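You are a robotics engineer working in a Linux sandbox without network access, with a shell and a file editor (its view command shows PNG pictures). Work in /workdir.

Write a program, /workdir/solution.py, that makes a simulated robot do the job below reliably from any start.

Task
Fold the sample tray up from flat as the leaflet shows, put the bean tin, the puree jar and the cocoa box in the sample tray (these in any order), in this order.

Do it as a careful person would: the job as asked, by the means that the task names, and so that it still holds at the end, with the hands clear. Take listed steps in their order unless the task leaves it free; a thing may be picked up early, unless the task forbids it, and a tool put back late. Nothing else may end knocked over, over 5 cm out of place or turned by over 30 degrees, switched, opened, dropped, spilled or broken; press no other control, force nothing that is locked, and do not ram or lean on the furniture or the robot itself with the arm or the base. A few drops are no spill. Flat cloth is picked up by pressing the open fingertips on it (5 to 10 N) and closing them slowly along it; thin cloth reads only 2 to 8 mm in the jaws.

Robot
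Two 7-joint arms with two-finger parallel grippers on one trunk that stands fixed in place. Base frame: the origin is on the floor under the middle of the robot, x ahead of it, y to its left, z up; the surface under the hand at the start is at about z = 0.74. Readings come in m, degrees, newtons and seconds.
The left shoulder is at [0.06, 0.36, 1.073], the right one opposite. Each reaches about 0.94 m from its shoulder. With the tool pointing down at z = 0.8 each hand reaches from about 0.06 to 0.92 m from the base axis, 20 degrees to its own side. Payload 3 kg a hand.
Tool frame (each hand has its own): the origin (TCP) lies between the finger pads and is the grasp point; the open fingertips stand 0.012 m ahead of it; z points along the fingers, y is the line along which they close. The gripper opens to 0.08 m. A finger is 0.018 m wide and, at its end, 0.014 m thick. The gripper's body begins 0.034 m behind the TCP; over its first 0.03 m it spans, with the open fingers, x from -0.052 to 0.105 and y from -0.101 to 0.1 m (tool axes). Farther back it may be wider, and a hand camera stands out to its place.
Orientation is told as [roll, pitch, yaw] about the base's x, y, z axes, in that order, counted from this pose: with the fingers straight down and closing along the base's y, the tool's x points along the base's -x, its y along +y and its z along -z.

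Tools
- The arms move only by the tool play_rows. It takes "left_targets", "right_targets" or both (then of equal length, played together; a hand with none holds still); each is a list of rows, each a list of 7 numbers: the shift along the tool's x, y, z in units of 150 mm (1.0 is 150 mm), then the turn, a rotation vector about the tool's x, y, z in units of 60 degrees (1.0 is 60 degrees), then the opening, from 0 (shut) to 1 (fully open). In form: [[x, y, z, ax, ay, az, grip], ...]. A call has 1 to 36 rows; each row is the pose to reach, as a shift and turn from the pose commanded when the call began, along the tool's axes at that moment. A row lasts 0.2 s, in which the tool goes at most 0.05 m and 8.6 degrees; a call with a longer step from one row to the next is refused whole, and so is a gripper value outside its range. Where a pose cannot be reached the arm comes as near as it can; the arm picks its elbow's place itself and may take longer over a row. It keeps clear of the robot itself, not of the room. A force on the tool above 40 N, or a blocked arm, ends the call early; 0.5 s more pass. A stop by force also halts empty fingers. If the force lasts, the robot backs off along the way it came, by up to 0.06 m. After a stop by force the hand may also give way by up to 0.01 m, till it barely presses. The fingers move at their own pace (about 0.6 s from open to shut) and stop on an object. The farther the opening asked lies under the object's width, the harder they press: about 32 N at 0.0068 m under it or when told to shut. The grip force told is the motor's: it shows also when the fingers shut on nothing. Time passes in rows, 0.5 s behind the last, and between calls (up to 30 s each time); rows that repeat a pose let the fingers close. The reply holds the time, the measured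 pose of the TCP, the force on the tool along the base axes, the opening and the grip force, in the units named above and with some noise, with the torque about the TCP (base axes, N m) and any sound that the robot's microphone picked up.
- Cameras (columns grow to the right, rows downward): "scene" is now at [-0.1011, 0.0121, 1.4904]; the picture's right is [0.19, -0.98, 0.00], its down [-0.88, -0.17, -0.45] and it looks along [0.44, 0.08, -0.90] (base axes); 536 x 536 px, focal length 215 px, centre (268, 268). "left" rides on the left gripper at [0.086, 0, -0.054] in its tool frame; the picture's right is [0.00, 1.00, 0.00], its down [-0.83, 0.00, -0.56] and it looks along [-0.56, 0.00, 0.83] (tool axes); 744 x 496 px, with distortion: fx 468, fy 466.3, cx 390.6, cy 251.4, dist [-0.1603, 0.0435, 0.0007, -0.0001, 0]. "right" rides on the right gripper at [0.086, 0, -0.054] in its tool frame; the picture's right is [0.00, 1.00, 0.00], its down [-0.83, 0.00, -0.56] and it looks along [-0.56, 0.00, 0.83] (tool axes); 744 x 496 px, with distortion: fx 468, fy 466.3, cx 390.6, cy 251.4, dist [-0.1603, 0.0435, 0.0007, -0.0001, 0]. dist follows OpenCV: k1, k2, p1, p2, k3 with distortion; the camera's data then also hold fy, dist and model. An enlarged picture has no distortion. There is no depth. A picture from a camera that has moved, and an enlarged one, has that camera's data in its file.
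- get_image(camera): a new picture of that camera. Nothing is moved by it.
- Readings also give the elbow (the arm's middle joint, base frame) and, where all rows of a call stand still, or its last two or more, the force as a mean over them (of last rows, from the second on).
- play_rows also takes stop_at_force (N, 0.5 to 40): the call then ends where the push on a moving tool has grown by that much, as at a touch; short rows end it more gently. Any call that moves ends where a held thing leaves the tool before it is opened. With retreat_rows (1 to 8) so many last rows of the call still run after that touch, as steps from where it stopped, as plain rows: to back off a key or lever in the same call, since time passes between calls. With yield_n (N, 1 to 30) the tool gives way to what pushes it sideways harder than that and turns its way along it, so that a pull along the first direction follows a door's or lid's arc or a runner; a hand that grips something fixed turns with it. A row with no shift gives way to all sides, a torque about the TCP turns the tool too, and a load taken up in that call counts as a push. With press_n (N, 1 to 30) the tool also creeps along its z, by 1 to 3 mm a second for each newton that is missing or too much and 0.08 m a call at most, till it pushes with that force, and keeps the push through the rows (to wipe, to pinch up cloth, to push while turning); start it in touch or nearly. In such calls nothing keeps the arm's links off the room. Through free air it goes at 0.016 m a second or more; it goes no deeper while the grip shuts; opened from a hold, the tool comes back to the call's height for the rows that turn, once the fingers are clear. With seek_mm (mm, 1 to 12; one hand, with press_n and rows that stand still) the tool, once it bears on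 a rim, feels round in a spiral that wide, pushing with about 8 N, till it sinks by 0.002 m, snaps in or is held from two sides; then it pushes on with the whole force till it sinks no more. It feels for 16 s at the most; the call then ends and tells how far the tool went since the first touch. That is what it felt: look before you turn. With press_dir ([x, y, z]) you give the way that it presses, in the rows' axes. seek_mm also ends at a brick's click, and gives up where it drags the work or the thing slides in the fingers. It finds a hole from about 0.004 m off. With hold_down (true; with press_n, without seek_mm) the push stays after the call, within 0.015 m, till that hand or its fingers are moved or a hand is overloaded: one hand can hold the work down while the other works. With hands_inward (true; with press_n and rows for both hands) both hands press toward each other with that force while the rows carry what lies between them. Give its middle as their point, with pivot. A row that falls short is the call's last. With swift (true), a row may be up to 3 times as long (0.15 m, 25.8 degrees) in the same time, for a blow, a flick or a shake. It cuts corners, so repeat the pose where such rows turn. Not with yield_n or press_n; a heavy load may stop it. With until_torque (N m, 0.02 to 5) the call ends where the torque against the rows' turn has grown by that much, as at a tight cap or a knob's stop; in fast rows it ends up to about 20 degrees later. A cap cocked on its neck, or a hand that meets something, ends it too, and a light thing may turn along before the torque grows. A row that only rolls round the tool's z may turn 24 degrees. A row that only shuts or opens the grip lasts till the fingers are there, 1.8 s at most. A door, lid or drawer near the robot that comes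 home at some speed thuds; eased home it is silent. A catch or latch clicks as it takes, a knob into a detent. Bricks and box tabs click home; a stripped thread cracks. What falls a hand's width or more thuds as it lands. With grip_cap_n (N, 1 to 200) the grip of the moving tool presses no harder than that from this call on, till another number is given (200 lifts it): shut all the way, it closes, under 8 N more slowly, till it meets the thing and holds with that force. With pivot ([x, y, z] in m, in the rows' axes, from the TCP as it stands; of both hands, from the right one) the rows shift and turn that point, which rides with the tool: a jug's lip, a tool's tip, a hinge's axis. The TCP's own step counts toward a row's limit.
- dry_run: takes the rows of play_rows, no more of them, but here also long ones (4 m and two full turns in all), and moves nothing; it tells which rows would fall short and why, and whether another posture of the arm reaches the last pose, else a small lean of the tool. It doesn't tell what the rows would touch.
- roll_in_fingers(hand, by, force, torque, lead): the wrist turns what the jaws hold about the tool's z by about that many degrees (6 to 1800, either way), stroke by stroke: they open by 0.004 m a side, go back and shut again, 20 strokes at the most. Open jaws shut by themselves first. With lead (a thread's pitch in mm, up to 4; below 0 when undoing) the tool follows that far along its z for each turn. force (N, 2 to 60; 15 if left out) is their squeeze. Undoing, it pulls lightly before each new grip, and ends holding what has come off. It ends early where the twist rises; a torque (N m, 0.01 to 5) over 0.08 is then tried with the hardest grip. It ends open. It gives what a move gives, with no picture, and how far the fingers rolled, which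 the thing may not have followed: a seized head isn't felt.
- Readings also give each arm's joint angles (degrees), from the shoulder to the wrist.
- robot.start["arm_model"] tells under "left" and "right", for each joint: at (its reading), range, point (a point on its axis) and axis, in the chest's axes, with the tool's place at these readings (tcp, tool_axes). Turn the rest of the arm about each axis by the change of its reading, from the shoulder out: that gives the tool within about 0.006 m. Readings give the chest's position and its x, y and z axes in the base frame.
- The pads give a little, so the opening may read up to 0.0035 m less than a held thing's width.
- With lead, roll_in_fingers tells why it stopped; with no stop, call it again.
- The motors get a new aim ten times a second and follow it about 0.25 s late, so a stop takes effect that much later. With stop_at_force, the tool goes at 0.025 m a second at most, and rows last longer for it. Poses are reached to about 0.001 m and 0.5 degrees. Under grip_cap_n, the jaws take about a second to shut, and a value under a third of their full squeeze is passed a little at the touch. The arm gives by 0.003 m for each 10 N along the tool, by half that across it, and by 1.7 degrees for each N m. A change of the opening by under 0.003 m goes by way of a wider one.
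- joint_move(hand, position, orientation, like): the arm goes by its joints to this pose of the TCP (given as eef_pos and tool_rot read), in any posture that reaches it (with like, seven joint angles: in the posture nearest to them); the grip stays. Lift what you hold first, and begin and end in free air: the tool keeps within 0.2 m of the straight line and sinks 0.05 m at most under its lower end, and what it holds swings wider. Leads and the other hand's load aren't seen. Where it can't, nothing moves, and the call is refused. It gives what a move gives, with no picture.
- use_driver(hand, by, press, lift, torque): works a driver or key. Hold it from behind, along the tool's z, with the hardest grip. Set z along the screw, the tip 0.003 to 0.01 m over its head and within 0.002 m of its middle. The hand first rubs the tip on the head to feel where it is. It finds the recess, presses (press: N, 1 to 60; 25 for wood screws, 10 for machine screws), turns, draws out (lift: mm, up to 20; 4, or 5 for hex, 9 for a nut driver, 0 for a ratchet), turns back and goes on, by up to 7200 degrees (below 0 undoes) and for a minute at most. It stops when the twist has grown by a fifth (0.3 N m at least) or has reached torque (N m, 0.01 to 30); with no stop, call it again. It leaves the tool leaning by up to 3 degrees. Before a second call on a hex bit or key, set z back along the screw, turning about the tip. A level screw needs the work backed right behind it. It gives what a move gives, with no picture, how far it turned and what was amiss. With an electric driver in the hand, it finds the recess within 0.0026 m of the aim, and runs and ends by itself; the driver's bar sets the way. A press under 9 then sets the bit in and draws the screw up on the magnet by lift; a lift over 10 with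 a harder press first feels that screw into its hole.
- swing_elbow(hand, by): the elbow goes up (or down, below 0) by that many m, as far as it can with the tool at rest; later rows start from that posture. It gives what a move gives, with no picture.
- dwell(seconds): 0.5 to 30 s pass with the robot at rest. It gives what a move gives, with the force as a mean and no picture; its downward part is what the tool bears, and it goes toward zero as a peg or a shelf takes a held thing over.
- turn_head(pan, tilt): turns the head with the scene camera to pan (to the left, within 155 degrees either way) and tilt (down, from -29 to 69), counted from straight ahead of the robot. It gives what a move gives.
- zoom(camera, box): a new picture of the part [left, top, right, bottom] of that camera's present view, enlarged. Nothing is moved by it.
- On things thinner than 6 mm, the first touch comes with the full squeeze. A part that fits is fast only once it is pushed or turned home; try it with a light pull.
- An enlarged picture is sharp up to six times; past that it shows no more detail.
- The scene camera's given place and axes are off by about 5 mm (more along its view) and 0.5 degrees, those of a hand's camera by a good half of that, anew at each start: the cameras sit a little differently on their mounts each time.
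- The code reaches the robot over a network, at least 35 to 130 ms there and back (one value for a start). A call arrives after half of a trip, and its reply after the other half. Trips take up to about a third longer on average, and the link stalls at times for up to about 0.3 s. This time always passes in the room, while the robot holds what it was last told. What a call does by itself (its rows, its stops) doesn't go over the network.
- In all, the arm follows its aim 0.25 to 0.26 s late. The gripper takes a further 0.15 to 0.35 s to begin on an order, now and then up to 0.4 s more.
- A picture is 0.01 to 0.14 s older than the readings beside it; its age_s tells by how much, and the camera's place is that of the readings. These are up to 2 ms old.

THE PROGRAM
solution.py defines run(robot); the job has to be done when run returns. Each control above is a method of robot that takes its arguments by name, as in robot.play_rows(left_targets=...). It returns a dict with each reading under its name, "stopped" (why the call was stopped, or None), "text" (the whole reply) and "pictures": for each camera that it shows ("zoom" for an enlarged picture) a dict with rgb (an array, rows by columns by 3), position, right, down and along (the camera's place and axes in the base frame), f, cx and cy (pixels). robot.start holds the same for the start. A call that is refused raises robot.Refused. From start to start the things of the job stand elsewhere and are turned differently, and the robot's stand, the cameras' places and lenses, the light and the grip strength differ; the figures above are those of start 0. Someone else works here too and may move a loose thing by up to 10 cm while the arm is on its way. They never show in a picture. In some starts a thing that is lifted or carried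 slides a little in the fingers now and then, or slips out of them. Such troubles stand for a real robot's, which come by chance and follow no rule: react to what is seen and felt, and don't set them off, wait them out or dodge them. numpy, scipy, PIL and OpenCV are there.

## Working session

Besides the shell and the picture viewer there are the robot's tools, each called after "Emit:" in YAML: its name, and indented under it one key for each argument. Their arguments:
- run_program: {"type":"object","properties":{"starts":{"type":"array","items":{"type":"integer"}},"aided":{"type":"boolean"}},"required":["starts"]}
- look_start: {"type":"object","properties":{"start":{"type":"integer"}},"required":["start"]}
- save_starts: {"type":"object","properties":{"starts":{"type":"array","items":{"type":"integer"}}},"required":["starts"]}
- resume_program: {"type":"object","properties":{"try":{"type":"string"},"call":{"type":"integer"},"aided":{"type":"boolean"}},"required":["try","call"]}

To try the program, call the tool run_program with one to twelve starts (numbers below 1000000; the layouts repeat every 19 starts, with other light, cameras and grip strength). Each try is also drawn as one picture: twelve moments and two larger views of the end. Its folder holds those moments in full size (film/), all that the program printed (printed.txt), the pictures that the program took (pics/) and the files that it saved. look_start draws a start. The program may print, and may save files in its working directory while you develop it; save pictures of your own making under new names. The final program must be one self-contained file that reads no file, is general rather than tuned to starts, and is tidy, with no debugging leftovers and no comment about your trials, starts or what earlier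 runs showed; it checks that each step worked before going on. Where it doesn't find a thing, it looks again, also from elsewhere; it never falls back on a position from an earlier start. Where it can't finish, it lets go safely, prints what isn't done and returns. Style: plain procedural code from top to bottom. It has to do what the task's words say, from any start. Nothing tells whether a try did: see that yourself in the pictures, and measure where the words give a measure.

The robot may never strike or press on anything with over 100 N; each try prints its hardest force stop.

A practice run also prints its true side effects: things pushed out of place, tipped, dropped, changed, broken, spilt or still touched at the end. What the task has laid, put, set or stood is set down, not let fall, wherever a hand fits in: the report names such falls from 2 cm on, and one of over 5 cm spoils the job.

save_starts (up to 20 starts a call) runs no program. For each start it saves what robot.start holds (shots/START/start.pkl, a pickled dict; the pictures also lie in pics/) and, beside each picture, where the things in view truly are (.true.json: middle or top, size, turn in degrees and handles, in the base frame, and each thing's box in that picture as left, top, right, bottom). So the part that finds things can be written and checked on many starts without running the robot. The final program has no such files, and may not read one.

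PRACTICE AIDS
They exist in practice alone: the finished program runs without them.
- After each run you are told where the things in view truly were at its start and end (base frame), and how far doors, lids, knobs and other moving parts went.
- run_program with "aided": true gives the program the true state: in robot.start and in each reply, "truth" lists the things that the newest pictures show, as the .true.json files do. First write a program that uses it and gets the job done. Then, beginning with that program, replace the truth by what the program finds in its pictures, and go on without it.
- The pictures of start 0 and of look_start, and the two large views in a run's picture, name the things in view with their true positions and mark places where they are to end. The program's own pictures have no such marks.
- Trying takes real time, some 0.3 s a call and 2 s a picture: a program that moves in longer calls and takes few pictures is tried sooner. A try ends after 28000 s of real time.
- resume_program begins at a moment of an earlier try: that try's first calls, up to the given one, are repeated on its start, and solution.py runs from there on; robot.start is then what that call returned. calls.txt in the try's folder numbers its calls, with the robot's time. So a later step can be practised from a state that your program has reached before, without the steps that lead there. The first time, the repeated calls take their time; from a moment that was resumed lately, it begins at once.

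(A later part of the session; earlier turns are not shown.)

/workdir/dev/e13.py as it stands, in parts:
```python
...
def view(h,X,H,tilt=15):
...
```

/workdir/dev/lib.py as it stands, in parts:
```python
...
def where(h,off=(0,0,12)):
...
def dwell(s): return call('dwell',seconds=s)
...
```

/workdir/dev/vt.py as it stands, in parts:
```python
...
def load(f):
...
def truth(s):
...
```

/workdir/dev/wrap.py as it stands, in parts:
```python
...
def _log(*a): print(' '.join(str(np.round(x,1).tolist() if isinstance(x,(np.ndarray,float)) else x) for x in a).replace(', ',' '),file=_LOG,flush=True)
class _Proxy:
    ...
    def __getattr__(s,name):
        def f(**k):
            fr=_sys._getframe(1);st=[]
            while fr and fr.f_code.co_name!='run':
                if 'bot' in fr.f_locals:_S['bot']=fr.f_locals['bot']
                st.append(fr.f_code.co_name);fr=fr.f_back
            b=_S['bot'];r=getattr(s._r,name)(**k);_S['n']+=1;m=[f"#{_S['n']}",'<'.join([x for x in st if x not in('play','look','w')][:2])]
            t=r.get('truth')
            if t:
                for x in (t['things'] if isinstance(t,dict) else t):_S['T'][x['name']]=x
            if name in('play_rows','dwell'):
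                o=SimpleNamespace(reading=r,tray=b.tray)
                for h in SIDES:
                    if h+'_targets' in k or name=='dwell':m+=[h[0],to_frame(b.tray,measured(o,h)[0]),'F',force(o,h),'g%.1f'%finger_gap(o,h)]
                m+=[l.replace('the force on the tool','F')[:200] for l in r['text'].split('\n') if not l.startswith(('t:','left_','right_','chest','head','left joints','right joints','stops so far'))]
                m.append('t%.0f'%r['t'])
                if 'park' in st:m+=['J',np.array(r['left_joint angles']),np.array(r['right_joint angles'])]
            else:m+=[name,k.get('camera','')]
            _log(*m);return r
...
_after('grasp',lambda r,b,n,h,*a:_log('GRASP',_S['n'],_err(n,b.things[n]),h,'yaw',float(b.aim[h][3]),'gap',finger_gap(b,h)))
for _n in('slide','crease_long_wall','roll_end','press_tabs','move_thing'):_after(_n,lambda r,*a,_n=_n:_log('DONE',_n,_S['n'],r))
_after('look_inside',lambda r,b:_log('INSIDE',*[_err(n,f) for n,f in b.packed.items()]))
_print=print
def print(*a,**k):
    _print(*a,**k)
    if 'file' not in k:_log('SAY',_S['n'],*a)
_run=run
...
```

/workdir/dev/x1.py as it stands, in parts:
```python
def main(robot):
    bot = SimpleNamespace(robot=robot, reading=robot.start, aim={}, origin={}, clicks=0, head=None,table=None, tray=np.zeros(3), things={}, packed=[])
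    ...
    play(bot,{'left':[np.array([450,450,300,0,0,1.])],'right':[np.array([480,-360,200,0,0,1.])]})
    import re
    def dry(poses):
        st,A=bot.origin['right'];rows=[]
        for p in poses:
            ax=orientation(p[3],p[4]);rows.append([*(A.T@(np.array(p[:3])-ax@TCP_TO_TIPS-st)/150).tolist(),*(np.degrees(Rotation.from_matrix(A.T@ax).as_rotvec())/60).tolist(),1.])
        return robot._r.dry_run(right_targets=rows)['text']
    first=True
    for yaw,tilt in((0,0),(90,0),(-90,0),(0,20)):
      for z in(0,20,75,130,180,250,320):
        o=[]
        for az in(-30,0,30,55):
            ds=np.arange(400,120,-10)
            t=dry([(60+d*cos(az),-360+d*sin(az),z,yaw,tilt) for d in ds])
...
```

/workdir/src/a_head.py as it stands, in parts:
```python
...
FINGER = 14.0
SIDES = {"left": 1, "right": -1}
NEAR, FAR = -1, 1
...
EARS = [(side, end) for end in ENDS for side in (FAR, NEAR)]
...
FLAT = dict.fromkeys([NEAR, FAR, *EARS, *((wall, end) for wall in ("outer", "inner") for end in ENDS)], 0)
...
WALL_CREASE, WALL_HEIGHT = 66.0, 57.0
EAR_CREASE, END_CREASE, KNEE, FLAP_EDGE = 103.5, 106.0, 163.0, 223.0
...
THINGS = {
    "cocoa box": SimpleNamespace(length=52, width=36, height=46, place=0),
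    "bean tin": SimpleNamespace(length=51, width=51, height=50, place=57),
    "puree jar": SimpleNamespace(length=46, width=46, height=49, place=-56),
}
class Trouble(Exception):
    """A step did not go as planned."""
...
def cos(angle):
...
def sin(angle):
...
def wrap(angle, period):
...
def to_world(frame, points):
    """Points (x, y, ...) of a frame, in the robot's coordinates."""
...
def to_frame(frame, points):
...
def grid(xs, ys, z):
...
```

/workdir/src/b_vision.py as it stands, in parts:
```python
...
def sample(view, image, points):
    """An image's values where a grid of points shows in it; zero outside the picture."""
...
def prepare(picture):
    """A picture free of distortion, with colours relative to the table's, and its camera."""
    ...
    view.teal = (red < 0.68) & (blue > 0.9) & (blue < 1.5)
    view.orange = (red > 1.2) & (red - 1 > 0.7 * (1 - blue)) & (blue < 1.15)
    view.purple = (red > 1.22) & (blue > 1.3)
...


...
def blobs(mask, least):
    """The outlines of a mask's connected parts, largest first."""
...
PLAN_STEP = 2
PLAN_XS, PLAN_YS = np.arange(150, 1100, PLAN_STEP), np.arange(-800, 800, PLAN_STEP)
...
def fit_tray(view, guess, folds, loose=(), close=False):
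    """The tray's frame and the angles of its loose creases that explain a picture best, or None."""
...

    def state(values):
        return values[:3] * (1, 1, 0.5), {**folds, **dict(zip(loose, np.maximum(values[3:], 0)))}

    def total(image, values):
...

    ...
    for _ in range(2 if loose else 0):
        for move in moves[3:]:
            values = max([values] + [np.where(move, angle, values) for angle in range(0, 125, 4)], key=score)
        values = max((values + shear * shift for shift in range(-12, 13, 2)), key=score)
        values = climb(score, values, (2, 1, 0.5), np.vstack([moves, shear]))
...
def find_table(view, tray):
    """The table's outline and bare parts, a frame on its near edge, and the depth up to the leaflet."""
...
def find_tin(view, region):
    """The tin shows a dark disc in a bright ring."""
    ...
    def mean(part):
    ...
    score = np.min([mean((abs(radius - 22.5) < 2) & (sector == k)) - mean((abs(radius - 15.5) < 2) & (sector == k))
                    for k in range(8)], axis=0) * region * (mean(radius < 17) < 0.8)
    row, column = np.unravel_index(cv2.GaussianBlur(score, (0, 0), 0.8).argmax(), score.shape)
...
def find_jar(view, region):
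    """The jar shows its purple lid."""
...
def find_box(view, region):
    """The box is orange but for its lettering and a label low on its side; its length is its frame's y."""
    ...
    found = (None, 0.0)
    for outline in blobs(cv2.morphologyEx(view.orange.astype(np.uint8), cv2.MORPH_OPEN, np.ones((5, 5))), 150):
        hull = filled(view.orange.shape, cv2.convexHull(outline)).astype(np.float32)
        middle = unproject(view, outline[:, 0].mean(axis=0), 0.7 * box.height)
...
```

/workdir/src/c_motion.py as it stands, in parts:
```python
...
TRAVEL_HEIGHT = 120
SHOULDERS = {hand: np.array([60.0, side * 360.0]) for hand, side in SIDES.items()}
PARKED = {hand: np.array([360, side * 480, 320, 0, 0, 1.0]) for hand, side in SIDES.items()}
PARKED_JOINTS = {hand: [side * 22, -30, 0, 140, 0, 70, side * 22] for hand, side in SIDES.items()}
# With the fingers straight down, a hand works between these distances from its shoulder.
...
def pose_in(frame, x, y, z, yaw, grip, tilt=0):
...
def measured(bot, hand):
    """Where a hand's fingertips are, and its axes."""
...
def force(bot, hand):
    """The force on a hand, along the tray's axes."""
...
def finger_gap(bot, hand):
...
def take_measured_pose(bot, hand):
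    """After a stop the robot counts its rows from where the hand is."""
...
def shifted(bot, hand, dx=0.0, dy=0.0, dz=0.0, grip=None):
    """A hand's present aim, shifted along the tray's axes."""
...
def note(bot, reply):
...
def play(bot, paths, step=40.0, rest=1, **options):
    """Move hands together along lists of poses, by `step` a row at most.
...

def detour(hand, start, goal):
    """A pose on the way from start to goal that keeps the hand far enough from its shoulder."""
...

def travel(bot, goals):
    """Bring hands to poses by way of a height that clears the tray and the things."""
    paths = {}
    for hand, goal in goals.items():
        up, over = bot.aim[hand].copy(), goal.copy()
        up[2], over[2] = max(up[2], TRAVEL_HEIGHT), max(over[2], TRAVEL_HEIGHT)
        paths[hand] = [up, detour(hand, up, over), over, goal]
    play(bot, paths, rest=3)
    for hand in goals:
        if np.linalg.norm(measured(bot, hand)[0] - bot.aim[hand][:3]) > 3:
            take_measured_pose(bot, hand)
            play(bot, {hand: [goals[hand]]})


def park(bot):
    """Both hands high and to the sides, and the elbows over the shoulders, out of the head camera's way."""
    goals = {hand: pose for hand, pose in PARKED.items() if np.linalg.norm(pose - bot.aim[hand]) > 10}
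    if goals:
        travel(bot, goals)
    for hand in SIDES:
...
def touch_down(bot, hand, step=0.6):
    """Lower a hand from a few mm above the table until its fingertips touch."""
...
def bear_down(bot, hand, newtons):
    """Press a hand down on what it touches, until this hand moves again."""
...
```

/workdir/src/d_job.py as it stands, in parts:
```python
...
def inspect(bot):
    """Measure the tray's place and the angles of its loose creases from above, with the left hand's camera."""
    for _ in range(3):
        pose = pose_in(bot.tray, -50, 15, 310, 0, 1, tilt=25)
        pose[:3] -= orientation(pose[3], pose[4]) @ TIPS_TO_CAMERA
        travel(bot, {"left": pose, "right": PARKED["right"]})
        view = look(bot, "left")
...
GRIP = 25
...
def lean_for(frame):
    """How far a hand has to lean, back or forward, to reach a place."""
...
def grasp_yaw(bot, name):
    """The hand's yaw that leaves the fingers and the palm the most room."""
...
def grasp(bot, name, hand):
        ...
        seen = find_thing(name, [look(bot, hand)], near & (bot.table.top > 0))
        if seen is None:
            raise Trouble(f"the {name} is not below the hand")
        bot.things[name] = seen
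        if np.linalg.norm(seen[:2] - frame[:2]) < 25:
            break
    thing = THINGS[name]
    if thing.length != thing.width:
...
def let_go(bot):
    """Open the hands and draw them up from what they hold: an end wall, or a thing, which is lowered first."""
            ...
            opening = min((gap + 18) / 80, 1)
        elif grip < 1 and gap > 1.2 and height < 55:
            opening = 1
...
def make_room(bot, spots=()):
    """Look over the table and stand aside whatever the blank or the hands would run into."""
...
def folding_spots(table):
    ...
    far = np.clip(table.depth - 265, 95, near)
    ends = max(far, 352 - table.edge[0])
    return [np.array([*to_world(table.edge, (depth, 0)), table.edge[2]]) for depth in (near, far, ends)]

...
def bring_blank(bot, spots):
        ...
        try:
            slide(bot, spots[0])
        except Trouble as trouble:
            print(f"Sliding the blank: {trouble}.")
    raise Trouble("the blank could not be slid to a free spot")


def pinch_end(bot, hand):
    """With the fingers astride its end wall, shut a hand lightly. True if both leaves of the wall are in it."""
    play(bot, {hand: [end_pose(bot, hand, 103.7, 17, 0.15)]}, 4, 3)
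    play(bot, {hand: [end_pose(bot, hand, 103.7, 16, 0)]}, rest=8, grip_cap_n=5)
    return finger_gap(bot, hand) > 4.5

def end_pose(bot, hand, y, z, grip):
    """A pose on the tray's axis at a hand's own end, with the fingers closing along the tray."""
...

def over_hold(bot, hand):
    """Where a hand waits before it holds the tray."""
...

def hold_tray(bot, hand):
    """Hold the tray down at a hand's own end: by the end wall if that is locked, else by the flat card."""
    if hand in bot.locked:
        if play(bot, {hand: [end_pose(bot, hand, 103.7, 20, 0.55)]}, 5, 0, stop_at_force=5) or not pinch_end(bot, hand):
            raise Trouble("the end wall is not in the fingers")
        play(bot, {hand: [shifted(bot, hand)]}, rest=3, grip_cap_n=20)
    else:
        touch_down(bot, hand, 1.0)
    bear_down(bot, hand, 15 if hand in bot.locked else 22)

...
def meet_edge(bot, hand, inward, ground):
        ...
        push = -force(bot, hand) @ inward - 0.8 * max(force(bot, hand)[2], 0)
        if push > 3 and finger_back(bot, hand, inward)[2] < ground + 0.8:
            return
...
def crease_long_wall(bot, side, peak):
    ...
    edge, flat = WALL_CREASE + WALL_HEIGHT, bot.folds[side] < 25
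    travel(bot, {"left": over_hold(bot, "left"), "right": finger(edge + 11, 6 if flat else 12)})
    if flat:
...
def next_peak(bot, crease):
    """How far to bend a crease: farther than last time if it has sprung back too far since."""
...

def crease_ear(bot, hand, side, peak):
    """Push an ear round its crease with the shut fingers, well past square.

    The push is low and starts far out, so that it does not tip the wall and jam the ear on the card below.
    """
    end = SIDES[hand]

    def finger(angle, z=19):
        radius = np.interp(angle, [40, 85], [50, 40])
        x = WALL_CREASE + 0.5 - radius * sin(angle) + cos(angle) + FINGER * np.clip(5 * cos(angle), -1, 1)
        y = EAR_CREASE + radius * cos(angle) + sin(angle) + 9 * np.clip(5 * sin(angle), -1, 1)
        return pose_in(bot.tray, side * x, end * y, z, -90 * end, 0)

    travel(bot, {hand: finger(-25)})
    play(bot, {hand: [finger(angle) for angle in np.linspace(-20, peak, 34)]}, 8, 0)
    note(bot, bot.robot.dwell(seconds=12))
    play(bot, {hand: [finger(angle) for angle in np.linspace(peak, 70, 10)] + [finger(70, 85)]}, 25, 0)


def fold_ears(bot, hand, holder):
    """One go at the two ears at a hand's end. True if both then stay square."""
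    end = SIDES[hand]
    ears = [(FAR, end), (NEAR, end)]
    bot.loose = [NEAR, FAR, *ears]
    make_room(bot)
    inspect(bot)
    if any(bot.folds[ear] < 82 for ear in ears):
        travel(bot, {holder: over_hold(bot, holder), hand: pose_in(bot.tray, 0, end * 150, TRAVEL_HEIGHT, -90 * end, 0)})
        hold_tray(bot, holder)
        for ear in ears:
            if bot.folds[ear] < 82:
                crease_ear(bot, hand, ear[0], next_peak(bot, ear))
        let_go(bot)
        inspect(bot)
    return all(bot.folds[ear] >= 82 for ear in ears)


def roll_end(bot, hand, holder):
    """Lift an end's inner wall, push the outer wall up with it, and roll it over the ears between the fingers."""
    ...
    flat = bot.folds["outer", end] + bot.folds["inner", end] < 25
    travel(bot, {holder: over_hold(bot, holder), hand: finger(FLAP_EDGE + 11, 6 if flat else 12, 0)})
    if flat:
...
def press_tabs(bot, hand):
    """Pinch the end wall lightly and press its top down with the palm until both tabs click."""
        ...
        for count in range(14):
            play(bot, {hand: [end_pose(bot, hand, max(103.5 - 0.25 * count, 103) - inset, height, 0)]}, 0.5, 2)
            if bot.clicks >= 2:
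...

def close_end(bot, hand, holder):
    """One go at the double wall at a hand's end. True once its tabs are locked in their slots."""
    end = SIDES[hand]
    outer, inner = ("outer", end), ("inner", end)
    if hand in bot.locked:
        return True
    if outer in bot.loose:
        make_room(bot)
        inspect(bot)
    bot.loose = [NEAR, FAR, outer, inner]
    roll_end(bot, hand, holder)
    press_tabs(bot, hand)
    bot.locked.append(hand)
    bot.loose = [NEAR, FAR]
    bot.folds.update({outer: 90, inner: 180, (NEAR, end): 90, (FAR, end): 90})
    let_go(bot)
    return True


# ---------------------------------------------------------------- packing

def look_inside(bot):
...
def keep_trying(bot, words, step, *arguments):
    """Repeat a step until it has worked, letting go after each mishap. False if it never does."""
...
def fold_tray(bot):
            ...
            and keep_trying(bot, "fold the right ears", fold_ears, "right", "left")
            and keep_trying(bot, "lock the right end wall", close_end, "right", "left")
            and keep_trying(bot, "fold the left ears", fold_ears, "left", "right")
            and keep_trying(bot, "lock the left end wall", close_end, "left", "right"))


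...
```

```bash
cd /workdir; nproc; grep -hE " J \[" runs/043_start16/log.txt | sed -E 's/^(#[0-9]+).* J /\1 /' | head -14; grep -hE "other arm|out of reach" runs/043_start16/log.txt | cut -c1-330 | head -5; python3 - <<'E'
import sys;sys.path.insert(0,'dev')
from vt import *
import pickle
for s in range(19):
    v=prepare(pickle.load(open(f'shots/{s}/start.pkl','rb'))['pictures']['scene']);T=truth(s)
    t=T['sample tray'];c=np.array([t['centre'][0]*1e3,t['centre'][1]*1e3,t['yaw']%180-90])
    try:
        tb=find_table(v,c);print(s,c.round().tolist(),tb.edge.round().tolist(),round(tb.depth),np.round(tb.leaflet).tolist(),[[round(x*1e3) for x in T[n]['centre'][:2]] for n in THINGS if n in T])
    except Exception as e:print(s,c.round().tolist(),e,[[round(x*1e3) for x in T[n]['centre'][:2]] for n in THINGS if n in T])
E
```

```text
2
#1 [-1.9 -44.0 -18.0 156.1 -13.5 67.1 -9.7] [-8.3 -42.5 -12.3 156.0 -9.1 66.1 -13.7]
#13 [-1.9 -44.0 -18.0 156.1 -13.5 67.1 -9.7] [-8.5 -42.6 -11.9 156.2 -8.8 65.9 -13.7]
#29 [-1.9 -44.0 -18.0 156.1 -13.5 67.1 -9.8] [-15.4 -42.0 -6.0 156.0 -4.4 65.7 -18.1]
#41 [8.9 -47.2 -27.5 155.8 -21.3 69.2 -2.7] [-21.0 -41.9 -0.4 156.4 -0.4 65.3 -21.1]
#53 [11.6 -48.3 -30.0 155.5 -23.5 70.4 -0.8] [-28.1 -41.7 6.4 156.0 4.2 65.8 -25.2]
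#85 [6.3 -46.7 -25.3 156.0 -19.7 68.9 -4.3] [-34.3 -42.9 11.8 156.3 8.5 66.0 -29.1]
#110 [4.9 -45.5 -24.3 155.8 -18.3 68.0 -5.8] [-42.2 -43.6 18.3 155.6 13.8 67.0 -34.3]
#146 [3.8 -45.1 -23.2 156.0 -17.5 67.9 -6.2] [-44.4 -43.7 20.4 155.3 15.5 67.5 -35.7]
#158 [7.8 -46.7 -26.6 155.4 -20.4 69.3 -3.7] [-40.8 -43.5 17.6 155.8 13.0 66.8 -32.9]
#170 [5.2 -46.0 -24.3 155.8 -18.5 68.5 -5.3] [-38.6 -43.4 15.5 156.1 11.4 66.7 -31.5]
#203 [-0.5 -44.1 -19.5 155.9 -14.6 67.5 -9.1] [-40.3 -43.5 17.3 155.8 12.5 67.0 -32.3]
#213 [-5.2 -42.7 -15.1 155.8 -11.0 66.4 -12.0] [-41.2 -43.4 17.7 155.9 13.3 66.5 -33.6]
#223 [-10.3 -42.3 -10.9 156.2 -7.9 65.7 -15.3] [-42.0 -43.7 18.7 155.8 13.8 67.0 -33.7]
#233 [-14.0 -41.8 -7.6 156.0 -5.5 65.5 -17.2] [-42.4 -43.7 19.1 155.9 14.1 67.0 -34.1]
#428 crease_ear<fold_ears l [-71.4 162.3 21.0] F [-0.7 -0.3 -0.4] g0.2 left hand out of reach approached as far as the arm can: row 8 (row 8: the arm would meet the other arm; short by 0.004 m and 0.0 degrees) t928
SAY 428 Trying to fold the left ears: a pose is out of reach.
#446 travel<crease_ear l [-102.1 139.1 39.7] F [-0.5 0.1 -0.1] g0.2 left hand out of reach approached as far as the arm can: row 8 (row 8: the arm would meet the other arm; short by 0.023 m and 0.0 degrees) t969
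SAY 446 Trying to fold the left ears: a pose is out of reach.
#466 travel<crease_ear l [-101.6 139.9 42.3] F [-0.5 -0.6 -0.4] g0.1 left hand out of reach approached as far as the arm can: row 8 (row 8: the arm would meet the other arm; short by 0.023 m and 0.0 degrees) t1012
0 [496.0, 41.0, -6.0] [244.0, 0.0, 1.0] 442 [-205.0, 265.0] [[360, -274], [476, 354], [576, -257]]
1 [519.0, 3.0, 32.0] [250.0, 0.0, 0.0] 416 [-275.0, 197.0] [[407, -384], [496, 425], [513, -305]]
2 [616.0, -98.0, -13.0] [457.0, 0.0, -0.0] 364 [-306.0, 170.0] [[762, -350], [512, 259], [523, -284]]
3 [467.0, -231.0, 10.0] [248.0, 0.0, 0.0] 428 [-244.0, 224.0] [[517, 74], [348, 465], [303, -216]]
4 [573.0, 27.0, 44.0] [406.0, 0.0, 0.0] 430 [-244.0, 104.0] [[602, -240], [477, 397], [669, -321]]
5 [461.0, -65.0, 35.0] [299.0, 0.0, -0.0] 456 [-356.0, 112.0] [[490, -280], [463, 294], [378, -362]]
6 [439.0, 51.0, -35.0] [246.0, 0.0, 0.0] 442 [-267.0, 95.0] [[573, -136], [406, 418], [317, -173]]
7 [495.0, 129.0, -3.0] [242.0, 0.0, 1.0] 383 [-163.0, 196.0] [[377, -363], [367, 384], [530, -154]]
8 [431.0, -73.0, -35.0] [224.0, 0.0, 4.0] 398 [-438.0, -85.0] [[441, -465], [496, 321], [588, -433]]
9 [358.0, -79.0, -3.0] [248.0, 0.0, 0.0] 386 [-340.0, 25.0] [[579, -381], [414, 308], [555, -297]]
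10 [526.0, 138.0, -21.0] [249.0, 0.0, 0.0] 445 [-138.0, 318.0] [[527, -197], [362, 355], [489, -357]]
11 [428.0, -52.0, 22.0] [199.0, 0.0, 1.0] 427 [-366.0, 105.0] [[406, -348], [382, 252], [579, -343]]
12 [377.0, 101.0, -25.0] [203.0, 0.0, 0.0] 446 [-222.0, 132.0] [[552, -237], [361, 552], [581, -111]]
13 [695.0, 114.0, -32.0] [396.0, 0.0, 0.0] 426 [-305.0, -9.0] [[623, -420], [614, 408], [714, -269]]
14 [440.0, -136.0, -28.0] [301.0, 0.0, -0.0] 415 [-288.0, 62.0] [[633, -317], [483, 300], [641, -202]]
15 [690.0, -22.0, 3.0] [448.0, 0.0, -0.0] 453 [-305.0, 57.0] [[755, -298], [536, 259], [600, -260]]
16 [379.0, 25.0, -28.0] [205.0, 0.0, 0.0] 361 [-112.0, 244.0] [[467, -286], [603, 456], [376, -235]]
17 [371.0, -18.0, 17.0] [253.0, 0.0, 0.0] 440 [-270.0, 88.0] [[625, -191], [483, 367], [370, -446]]
18 [468.0, 157.0, -18.0] [293.0, 0.0, -1.0] 480 [-259.0, 95.0] [[580, -276], [628, 451], [543, -155]]
```

```bash
cd /workdir; ls runs/043_start5/pics/*.png | sed 's/.*\///' | head -40 | tr '\n' ' '; python3 dev/mont.py 043_start5 left,right 450 3 5 50
```

```text
000_left.png 000_right.png 000_scene.png 003_scene.png 004_zoom.png 005_zoom.png 006_zoom.png 007_scene.png 008_zoom.png 009_zoom.png 010_zoom.png 012_left.png 015_scene.png 016_zoom.png 017_zoom.png 018_zoom.png 020_left.png 023_scene.png 024_zoom.png 025_zoom.png 026_zoom.png 028_left.png 041_scene.png 042_zoom.png 043_zoom.png 044_zoom.png 046_right.png 049_scene.png 050_zoom.png 051_zoom.png 052_zoom.png 054_right.png 057_scene.png 058_zoom.png 059_zoom.png 060_zoom.png 062_right.png 065_scene.png 066_zoom.png 067_zoom.png /workdir/runs/043_start5 4 (1350, 600)
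```

View /tmp/a.png

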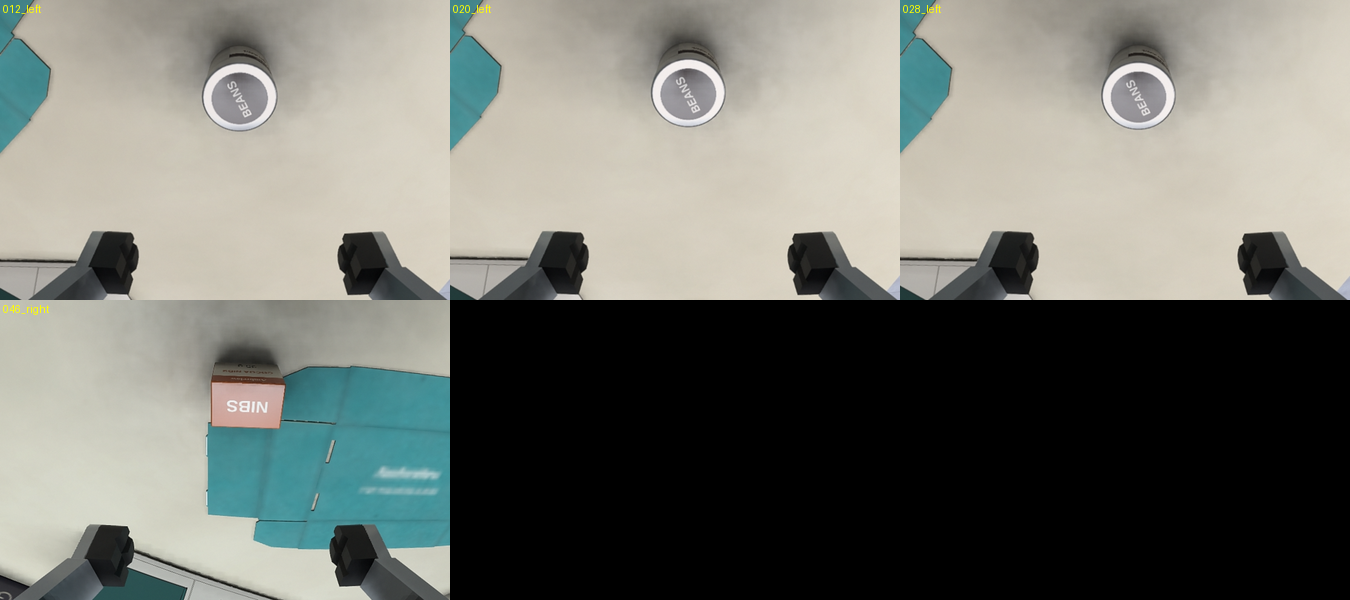

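```bash
cd /workdir; f(){ awk -v a=$2 -v b=$3 '/^#/{n=substr($1,2)+0; if(n>=a&&n<=b)print}' runs/$1/log.txt | sed 's/(the readings are from after the stop); the commanded pose is now the measured one//; s/<[a-z_]*//' | cut -c1-150; }; f 043_start2 57 86 | grep -v "meet_edge" ; f 043_start2 57 86 | grep meet_edge | tail -4; echo; f 043_start16 62 82 | tail -12;  f 043_start16 95 114 | tail -9
```

```text
#57 travel l [0.0 108.7 6.1] F [-0.8 0.2 -0.1] g80.0 t110
#58 touch_down r [-147.6 -66.5 0.4] F [-0.0 0.1 0.4] g0.2 stopped in row 11 (right hand): F changed by as much as was asked; the commanded pose now li
#59 lift_panel r [-147.8 -66.6 1.9] F [1.0 0.2 -0.7] g0.2 t114
#60 touch_down l [0.7 108.6 2.3] F [0.1 0.4 -0.9] g80.0 stopped in row 6 (left hand): F changed by as much as was asked; the commanded pose now lies o
#61 bear_down l [1.1 108.2 2.1] F [-7.1 3.3 21.9] g80.0 t118
#62 lift_panel r [-141.3 -66.7 2.3] F [-0.1 0.7 -0.9] g0.2 t120
#83 lift_panel r [-84.5 -66.3 46.4] F [-0.8 0.5 0.3] g0.2 t150
#84 crease_long_wall r [-43.0 -65.5 24.9] F [-0.2 -0.4 -0.9] g0.2 t153
#85 crease_long_wall l [-2.3 108.0 2.1] F [-2.7 0.2 21.8] g80.0 r [-43.1 -65.5 25.0] F [-0.3 -0.4 0.5] g0.2 t166
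#86 crease_long_wall r [-99.7 -67.3 41.2] F [0.7 -0.6 0.0] g0.2 t168
#79 meet_edge r [-133.3 -66.4 0.2] F [-1.9 0.5 2.4] g0.2 t139
#80 meet_edge r [-133.0 -66.5 0.3] F [-1.9 0.2 -1.4] g0.2 t140
#81 meet_edge r [-133.0 -66.5 0.4] F [-1.8 0.0 0.3] g0.2 t142
#82 meet_edge r [-131.7 -66.7 0.6] F [-3.2 -0.2 0.1] g0.2 t143

#71 meet_edge r [-139.0 -63.1 0.6] F [0.1 -0.4 -0.4] g0.1 t133
#72 meet_edge r [-138.2 -63.1 0.5] F [1.1 0.1 0.5] g0.1 t134
#73 meet_edge r [-137.7 -63.1 0.6] F [-1.3 -0.0 0.0] g0.1 t136
#74 meet_edge r [-137.5 -63.1 0.3] F [-2.4 -0.7 2.3] g0.1 t137
#75 meet_edge r [-136.7 -63.5 0.3] F [-3.3 -1.4 0.5] g0.1 t138
#76 meet_edge r [-136.6 -63.5 0.3] F [-3.4 -1.2 1.0] g0.1 t139
#77 meet_edge r [-136.3 -63.8 0.3] F [-4.0 -1.7 -0.1] g0.1 t141
#78 lift_panel r [-84.1 -62.5 46.2] F [0.3 0.0 0.0] g0.1 t148
#79 crease_long_wall r [-42.5 -63.7 23.8] F [0.2 -0.4 -0.8] g0.1 t151
#80 crease_long_wall l [-0.2 106.3 2.0] F [-0.8 2.4 20.5] g79.6 r [-42.4 -63.8 24.0] F [-0.2 -0.3 -0.9] g0.1 t164
#81 crease_long_wall r [-99.8 -63.4 42.0] F [-0.0 0.5 -0.2] g0.1 t167
#82 travel l [0.8 14.7 205.5] F [0.1 -1.0 -0.5] g79.6 r [9.4 -476.3 320.6] F [0.0 -0.3 -0.4] g79.9 t171
#106 meet_edge r [-140.3 -63.2 0.5] F [0.5 -0.3 -0.3] g0.1 t211
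#107 meet_edge r [-139.4 -63.0 0.5] F [-0.1 -0.1 0.3] g0.1 t212
#108 meet_edge r [-138.9 -63.1 0.8] F [-0.2 -0.5 0.9] g0.1 t214
#109 meet_edge r [-138.4 -63.5 0.4] F [-0.2 -0.3 0.0] g0.1 stopped in row 2 (right hand): F passed its limit at 40 N  t214
#110 travel l [-17.1 482.6 318.8] F [-1.3 0.2 -0.5] g79.6 r [3.0 -479.2 321.4] F [-0.2 -0.3 0.1] g80.3 t220 J [4.9 -45.5 -24.3 155.8 -18.3 68.0 -5.8] 
#111 survey get_image scene
#112 survey zoom scene
#113 survey zoom scene
#114 survey zoom scene
```

```bash
cd /workdir; grep -n -A22 "^def drag\|^def pull\|^def shift_by" src_v1/d_job.py | head -60; grep -n "^def " src_v1/d_job.py | tr '\n' ' '
```

```text
3:def survey(bot): 29:def inspect(bot): 53:def hand_for(frame): 57:def lean_for(frame): 63:def grasp_yaw(bot, name): 85:def grasp(bot, name, hand): 110:def set_down(bot, hand): 123:def carry(bot, hand, goal, lift): 143:def work_room(points, frames): 153:def put_aside(bot, name, frames): 175:def make_room(bot, spots=()): 193:def folding_spots(table): 205:def slide(bot, goal): 218:def bring_blank(bot, spots): 232:def finger_back(bot, hand, inward, reach): 239:def meet_edge(bot, inwards, reach, ground, step, push): 256:def lifting_path(bot, hand, inward, radii, angles): 266:def crease_long_wall(bot, side, peak): 300:def raise_long_wall(bot, side, spots): 320:def crease_ear(bot, hand, side, end, peak): 333:def fold_ears(bot): 346:def both_ends(bot, path, reach=0): 352:def lift_flaps(bot): 377:def roll_flaps(bot): 385:def press_tabs(bot): 402:def close_ends(bot): 424:def pack(bot, name): 451:def run(robot): 
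```

```bash
cd /workdir; cp -r src src_v2; python3 - <<'E'
import re
def sub(f,a,b,n=1):
    s=open(f).read();assert s.count(a)>=1,(f,a);open(f,'w').write(s.replace(a,b) if n==0 else s.replace(a,b,n))
def fn(f,name,new):
    s=open(f).read();m=re.search(r'^def %s\(.*?(?=^def |^# -----|^[A-Z_]+ = |\Z)'%name,s,re.S|re.M);assert m,name
    open(f,'w').write(s[:m.start()]+(new.strip('\n')+'\n\n\n' if new else '')+s[m.end():])
open('dev/ed.py','w').write('''import re
A,B,C,D=['/workdir/src/'+n+'.py' for n in('a_head','b_vision','c_motion','d_job')]
def sub(f,a,b):
    s=open(f).read();assert s.count(a)==1,(s.count(a),f,a);open(f,'w').write(s.replace(a,b))
def fn(f,name,new):
    s=open(f).read();m=re.search(r'^def %s\\(.*?(?=^def |^# -----|^[A-Z_]+ = |\\Z)'%name,s,re.S|re.M);assert m,name
    open(f,'w').write(s[:m.start()]+(new.strip('\\n')+'\\n\\n\\n' if new else '')+s[m.end():])
''')
E
cat > /tmp/e.py <<'E'
import sys;sys.path.insert(0,'/workdir/dev')
from ed import *
# vision
sub(B,'''    def state(values):
        return values[:3] * (1, 1, 0.5), {**folds, **dict(zip(loose, np.maximum(values[3:], 0)))}
''','''    least, most = (np.array([on_ear if crease in EARS else otherwise for crease in loose])
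                   for on_ear, otherwise in ((-28, 0), (106, 124)))

    def state(values):
        return values[:3] * (1, 1, 0.5), {**folds, **dict(zip(loose, np.clip(values[3:], least, most)))}
''')
sub(B,'''        for move in moves[3:]:
            values = max([values] + [np.where(move, angle, values) for angle in range(0, 125, 4)], key=score)
''','''        for move, first, last in zip(moves[3:], least, most):
            values = max([values] + [np.where(move, angle, values) for angle in range(first, last, 4)], key=score)
''')
sub(B,"view.orange = (red > 1.2) &","view.orange = (red > 1.15) &")
sub(B,'''    for outline in blobs(cv2.morphologyEx(view.orange.astype(np.uint8), cv2.MORPH_OPEN, np.ones((5, 5))), 150):
''','''    # Glare and lettering leave holes in the top.
    solid = cv2.fillPoly(np.zeros(view.orange.shape, np.uint8), blobs(view.orange, 100), 1)
    for outline in blobs(cv2.morphologyEx(solid, cv2.MORPH_OPEN, np.ones((5, 5))), 150):
''')
sub(B,"(mean(radius < 17) < 0.8)","(mean(radius < 17) < 1.0)")
# motion
sub(C,"np.array([360, side * 480, 320, 0, 0, 1.0])","np.array([400, side * 520, 320, 0, 0, 1.0])")
sub(C,"[side * 22, -30, 0, 140, 0, 70, side * 22]","[side * 25, -30, 0, 145, 0, 65, side * 25]")
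fn(C,'travel','''
def travel(bot, goals):
    """Bring hands to poses by way of a height that clears the tray and the things, and keep the elbows up."""
    paths = {}
    for hand, goal in goals.items():
        up, over = bot.aim[hand].copy(), goal.copy()
        up[2], over[2] = max(up[2], TRAVEL_HEIGHT), max(over[2], TRAVEL_HEIGHT)
        paths[hand] = [up, detour(hand, up, over), over]
    play(bot, paths, rest=0)
    for hand in goals:
        if abs(bot.reading[hand + "_joint angles"][2]) > 25:
            note(bot, bot.robot.swing_elbow(hand=hand, by=0.2))
            take_measured_pose(bot, hand)
    play(bot, {hand: [goal] for hand, goal in goals.items()}, rest=3)
    for hand in goals:
        if np.linalg.norm(measured(bot, hand)[0] - bot.aim[hand][:3]) > 3:
            take_measured_pose(bot, hand)
            play(bot, {hand: [goals[hand]]})
''')
# job
sub(D,'''    for _ in range(3):
        frame, yaw = bot.things[name], grasp_yaw(bot, name)
        travel(bot, {hand: np.array([frame[0], frame[1], 160, yaw, lean_for(frame), 1])})
''','''    # Glare may hide a thing from one viewpoint.
    for dx, dy, height in ((0, 0, 160), (40, 0, 200), (0, -70 * SIDES[hand], 180), (0, 0, 140), (40, 0, 200)):
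        frame, yaw = bot.things[name], grasp_yaw(bot, name)
        above = to_world((frame[0], frame[1], yaw), (dx, 0, height)) + (0, dy, 0)
        travel(bot, {hand: np.array([*above, yaw, lean_for(frame), 1])})
''')
sub(D,'''        if seen is None:
            raise Trouble(f"the {name} is not below the hand")
        bot.things[name] = seen
        if np.linalg.norm(seen[:2] - frame[:2]) < 25:
            break
''','''        if seen is not None:
            bot.things[name] = seen
            if np.linalg.norm(seen[:2] - frame[:2]) < 25:
                break
    else:
        raise Trouble(f"the {name} is not below the hand")
''')
sub(D,"    ends = max(far, 352 - table.edge[0])\n","    ends = max(far, min(table.depth - 215, 440 - table.edge[0]))\n")
fn(D,'slide','''
def slide(bot, goal):
    """Slide the flat blank over the table under the fingertips of both hands."""
    start = bot.tray
    travel(bot, {hand: pose_in(start, 0, side * 112, 7, 0, 1) for hand, side in SIDES.items()})
    for hand in SIDES:
        touch_down(bot, hand, 1.0)
    places = {hand: to_frame(start, bot.aim[hand][:3])[:2] for hand in SIDES}
    length = np.linalg.norm(goal[:2] - start[:2]) + 2 * abs(goal[2] - start[2])
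    for share in [0, 0, *np.linspace(0, 1.03, int(length / 15) + 2)]:
        heights = {hand: bot.aim[hand][2] - np.clip((9 - force(bot, hand)[2]) / 5, -1.5, 1.5) for hand in SIDES}
        frame = start + (goal - start) * share
        play(bot, {hand: [pose_in(frame, *places[hand], heights[hand], 0, 1)] for hand in SIDES}, 1.3, 2)
    play(bot, {hand: [shifted(bot, hand, dz=30)] for hand in SIDES}, 10, 0)


def drag(bot, goal):
    """Draw the blank over the table by its standing near wall."""
    inspect(bot)
    x = -WALL_CREASE - 38 * cos(bot.folds[NEAR])
    travel(bot, {"left": PARKED["left"], "right": pose_in(bot.tray, x, 0, 70, 90, 0.6)})
    if play(bot, {"right": [shifted(bot, "right", dz=-44)]}, 5, stop_at_force=5):
        raise Trouble("the fingers met something beside the near wall")
    play(bot, {"right": [shifted(bot, "right", grip=0)]}, rest=7, grip_cap_n=GRIP)
    if finger_gap(bot, "right") < 0.7:
        raise Trouble("the near wall is not in the fingers")
    play(bot, {"right": [shifted(bot, "right", dz=1.5), pose_in(goal, x, 0, 27.5, 90, 0)]}, 5, 2)
    play(bot, {"right": [shifted(bot, "right", grip=0.6)]}, rest=4)
    play(bot, {"right": [shifted(bot, "right", dz=50)]}, 15, 0)
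''')
sub(D,'''        try:
            slide(bot, spots[0])
        except Trouble as trouble:
            print(f"Sliding the blank: {trouble}.")
''','''        try:
            (drag if bot.folds[NEAR] > 70 else slide)(bot, spots[0])
        except Trouble as trouble:
            print(f"Moving the blank: {trouble}.")
            let_go(bot)
''')
fn(D,'over_hold','''
def over_walls(bot, hand):
    """Where a hand waits with its palm just over the tops of both long walls."""
    return pose_in(bot.tray, 0, SIDES[hand] * 68, 22, -90 * SIDES[hand], 0)
''')
fn(D,'hold_tray','''
def hold_tray(bot, hand):
    """Hold the tray down: with the fingertips on the flat card, or with the palm on both long walls."""
    if bot.aim[hand][5] == 1:
        touch_down(bot, hand, 1.0)
    elif not play(bot, {hand: [shifted(bot, hand, dz=5 - bot.aim[hand][2])]}, 1.0, 0, stop_at_force=3):
        raise Trouble("the palm did not find the long walls")
    bear_down(bot, hand, 22)
''')
sub(D,'travel(bot, {"left": over_hold(bot, "left"), "right"','travel(bot, {"left": end_pose(bot, "left", 108, 7, 1), "right"')
sub(D,"if push > 3 and","if push > 3.6 and")
fn(D,'crease_ear','''
def crease_ear(bot, hand, side, peak):
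    """Push an ear round its crease with the shut fingers, well past square."""
    end = SIDES[hand]

    def finger(angle, z=36):
        radius = np.interp(angle, [40, 85], [48, 40])
        x = WALL_CREASE + 0.5 - radius * sin(angle) + cos(angle) + FINGER * np.clip(5 * cos(angle), -1, 1)
        y = EAR_CREASE + radius * cos(angle) + sin(angle) + 9 * np.clip(5 * sin(angle), -1, 1)
        return pose_in(bot.tray, side * x, end * y, z, -90 * end, 0)

    start = max(bot.folds[side, end] - 40, min(bot.folds[side, end] - 18, -22))
    travel(bot, {hand: finger(start)})
    play(bot, {hand: [finger(angle) for angle in np.linspace(start, peak, 35)]}, 8, 0)
    note(bot, bot.robot.dwell(seconds=12))
    play(bot, {hand: [finger(angle) for angle in np.linspace(peak, 70, 10)] + [finger(70, 85)]}, 25, 0)
''')
fn(D,'fold_ears','''
def fold_ears(bot, hand, holder):
    """One go at the two ears at a hand's end. True if both then stay square."""
    end = SIDES[hand]
    ears = [(FAR, end), (NEAR, end)]
    bot.loose += [ear for ear in ears if ear not in bot.loose]
    make_room(bot)
    inspect(bot)
    if any(bot.folds[ear] < 81 for ear in ears):
        travel(bot, {holder: over_walls(bot, holder), hand: pose_in(bot.tray, 0, end * 170, TRAVEL_HEIGHT, -90 * end, 0)})
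        hold_tray(bot, holder)
        for ear in ears:
            if bot.folds[ear] < 81:
                crease_ear(bot, hand, ear[0], next_peak(bot, ear))
        inspect(bot)
    return all(bot.folds[ear] >= 81 for ear in ears)
''')
sub(D,"travel(bot, {holder: over_hold(bot, holder), hand: finger(","travel(bot, {holder: over_walls(bot, holder), hand: finger(")
fn(D,'close_end','''
def close_end(bot, hand, holder):
    """One go at the double wall at a hand's end. True once its tabs are locked in their slots."""
    end = SIDES[hand]
    locked = {("outer", end): 90, ("inner", end): 180, (NEAR, end): 90, (FAR, end): 90}
    if hand in bot.locked:
        return True
    if ("outer", end) in bot.loose:
        make_room(bot)
        inspect(bot)
    elif not fold_ears(bot, hand, holder):
        return False
    bot.loose += [crease for crease in locked if crease not in bot.loose]
    roll_end(bot, hand, holder)
    press_tabs(bot, hand)
    bot.locked.append(hand)
    bot.loose = [crease for crease in bot.loose if crease not in locked]
    bot.folds.update(locked)
    let_go(bot)
    return True
''')
sub(D,'''            and keep_trying(bot, "lock the right end wall", close_end, "right", "left")
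            and keep_trying(bot, "fold the left ears", fold_ears, "left", "right")
''','''            and keep_trying(bot, "fold the left ears", fold_ears, "left", "right")
            and keep_trying(bot, "lock the right end wall", close_end, "right", "left")
''')
sub(D,"elif grip < 1 and gap > 1.2 and height < 55:","elif grip < 1 and gap > 0.7 and height < 55:")
sub(D,'''    play(bot, {hand: [end_pose(bot, hand, 103.7, 17, 0.15)]}, 4, 3)
    play(bot, {hand: [end_pose(bot, hand, 103.7, 16, 0)]}, rest=8, grip_cap_n=5)
''','''    insist(bot, {hand: [end_pose(bot, hand, 103.7, 17, 0.15)]}, 4, 3)
    insist(bot, {hand: [end_pose(bot, hand, 103.7, 16, 0)]}, rest=8, grip_cap_n=5)
''')
sub(D,"            play(bot, {hand: [end_pose(bot, hand, max(103.5","            insist(bot, {hand: [end_pose(bot, hand, max(103.5")
sub(C,'def detour(','''def insist(bot, paths, *pace, **options):
    """Play a short move, and once more if it is stopped on the way."""
    try:
        play(bot, paths, *pace, **options)
    except Trouble:
        play(bot, paths, *pace, **options)


def detour(''')
E
python3 /tmp/e.py && python3 - <<'E'
s=open('/workdir/dev/wrap.py').read()
s=s.replace("""    _print(*a,**k)
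    if 'file' not in k:_log('SAY',_S['n'],*a)""","""    if 'file' in k:_print(*a,**k)
    else:_log('SAY',_S['n'],*a)""")
s=s.replace("""                if 'park' in st:m+=['J',np.array(r['left_joint angles']),np.array(r['right_joint angles'])]
            else:m+=[name,k.get('camera','')]""","""                m.append('j%.0f,%.0f'%(r['left_joint angles'][2],r['right_joint angles'][2]))
            elif name in('swing_elbow','joint_move'):m+=[name,k['hand'],np.array(r[k['hand']+'_joint angles']),r['stopped']]
            else:m+=[name,k.get('camera','')]""")
s=s.replace("l.replace('the force on the tool','F')[:200]","l.replace('the force on the tool','F').replace('(the readings are from after the stop); the commanded pose is now the measured one','').split('; the commanded pose now')[0][:200]")
s=s.replace("('slide','crease_long_wall'","('slide','drag','crease_long_wall'")
open('/workdir/dev/wrap.py','w').write(s)
E
cat > /tmp/t.py <<'E'
import sys;sys.path.insert(0,'/workdir/dev')
from vt import *
reg=np.ones((len(PLAN_XS),len(PLAN_YS)),bool)
for f in ['012_left','020_left','028_left','046_right','054_right']:
    v=prepare(load('/workdir/runs/043_start5/pics/'+f))
    print(f,[(None if r[0] is None else r[0].round().tolist(),round(float(r[1]),2)) for r in (find_tin(v,reg),find_box(v,reg),find_jar(v,reg))])
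for f in ['326_left','341_left','351_left','439_left']:
    import glob
    try:v=prepare(load('/workdir/runs/043_start16/pics/'+f))
    except Exception as e:print(e);continue
    fo={**FLAT,NEAR:86,FAR:86};lo=[NEAR,FAR,*EARS]
    t=time.time();r=fit_tray(v,np.array([330,8,-4.]),fo,lo,True);print(f,r and (r[0].round(1).tolist(),[round(r[1][k]) for k in lo]),round(time.time()-t,1))
E
python3 /tmp/t.py
```

```text
012_left [([662.0, 52.0, 0.0], 0.11), (None, 0.0), (None, 0.0)]
020_left [([464.0, 294.0, 0.0], 1.01), (None, 0.0), (None, 0.0)]
028_left [([664.0, 52.0, 0.0], 0.1), (None, 0.0), (None, 0.0)]
046_right [([470.0, -300.0, 0.0], 0.34), ([489.0, -282.0, -144.0], 0.92), (None, 0.0)]
054_right [([466.0, -304.0, 0.0], 0.35), ([489.0, -283.0, -144.0], 0.94), (None, 0.0)]
[Errno 2] No such file or directory: '/workdir/runs/043_start16/pics/326_left.json'
[Errno 2] No such file or directory: '/workdir/runs/043_start16/pics/341_left.json'
[Errno 2] No such file or directory: '/workdir/runs/043_start16/pics/351_left.json'
[Errno 2] No such file or directory: '/workdir/runs/043_start16/pics/439_left.json'
```

```bash
cd /workdir; cat > /tmp/t.py <<'E'
import sys;sys.path.insert(0,'/workdir/dev')
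from vt import *
for f in ['012_left','020_left','028_left']:
    v=prepare(load('/workdir/runs/043_start5/pics/'+f))
    a=np.radians(np.arange(0,360,45))
    for r in (0,10,15.5,19,21,22.5,24,26):
        p=np.stack([465+r*np.cos(a),294+r*np.sin(a),a*0+50],-1)[None]
        print(f,r,sample(v,v.colour[...,2],p)[0].round(2))
E
python3 /tmp/t.py | head -9; ls runs/043_start16/pics | grep left.png | tr '\n' ' '
```

```text
012_left 0 [0.9 0.9 0.9 0.9 0.9 0.9 0.9 0.9]
012_left 10 [0.79 0.81 0.77 0.75 0.68 0.72 0.8  0.8 ]
012_left 15.5 [0.77 0.76 0.8  0.75 0.53 0.77 0.82 0.79]
012_left 19 [1.11 1.18 1.12 0.99 0.81 0.94 1.03 1.15]
012_left 21 [1.12 1.24 1.24 1.24 1.23 1.23 1.23 1.23]
012_left 22.5 [1.02 1.21 1.24 1.24 1.23 1.23 1.23 1.22]
012_left 24 [0.73 0.76 0.98 1.17 1.21 1.2  1.02 0.83]
012_left 26 [0.94 0.92 0.87 0.55 0.49 0.52 0.86 0.94]
020_left 0 [0.93 0.93 0.93 0.93 0.93 0.93 0.93 0.93]
000_left.png 075_left.png 105_left.png 114_left.png 140_left.png 174_left.png 207_left.png 236_left.png 360_left.png 375_left.png 386_left.png 424_left.png 453_left.png 477_left.png 496_left.png 517_left.png 536_left.png 552_left.png 596_left.png 622_left.png 649_left.png 677_left.png 
```

```bash
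cd /workdir; cat > /tmp/t.py <<'E'
import sys;sys.path.insert(0,'/workdir/dev')
from vt import *
v=prepare(load('/workdir/runs/043_start5/pics/012_left'))
image = sample(v, v.colour[..., 2], grid(PLAN_XS, PLAN_YS, 50))
x, y = np.meshgrid(*[np.arange(-14, 15) * PLAN_STEP] * 2)
radius, sector = np.hypot(x, y), np.round(np.arctan2(y, x) * 4 / np.pi) % 8
mean=lambda part: cv2.filter2D(image, -1, (part / part.sum()).astype(np.float32))
r,c=(465-150)//2,(294+800)//2
for R,w in((22.5,2),(21.5,2),(21,2.5)):
  score = np.min([mean((abs(radius - R) < w) & (sector == k)) - mean((abs(radius - 15.5) < 2) & (sector == k)) for k in range(8)], axis=0)
  print(score[r-2:r+3,c-2:c+3].round(2))
print(mean(radius<17)[r,c])
E
python3 /tmp/t.py; grep -n "radius < 17" src/b_vision.py
```

```text
[[-0.69 -0.67 -0.66 -0.67 -0.71]
 [-0.61 -0.35 -0.13 -0.35 -0.6 ]
 [-0.36  0.    0.29  0.01 -0.35]
 [-0.24  0.03  0.14  0.02 -0.24]
 [-0.28 -0.16 -0.11 -0.19 -0.31]]
[[-0.68 -0.6  -0.59 -0.6  -0.66]
 [-0.53 -0.16  0.08 -0.16 -0.54]
 [-0.24  0.15  0.36  0.15 -0.23]
 [-0.22  0.11  0.2   0.1  -0.22]
 [-0.32 -0.13 -0.12 -0.17 -0.35]]
[[-0.67 -0.54 -0.52 -0.54 -0.66]
 [-0.47 -0.12  0.11 -0.12 -0.49]
 [-0.2   0.17  0.33  0.17 -0.2 ]
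 [-0.19  0.14  0.22  0.12 -0.19]
 [-0.32 -0.11 -0.09 -0.14 -0.35]]
0.78136796
188:                    for k in range(8)], axis=0) * region * (mean(radius < 17) < 1.0)
```

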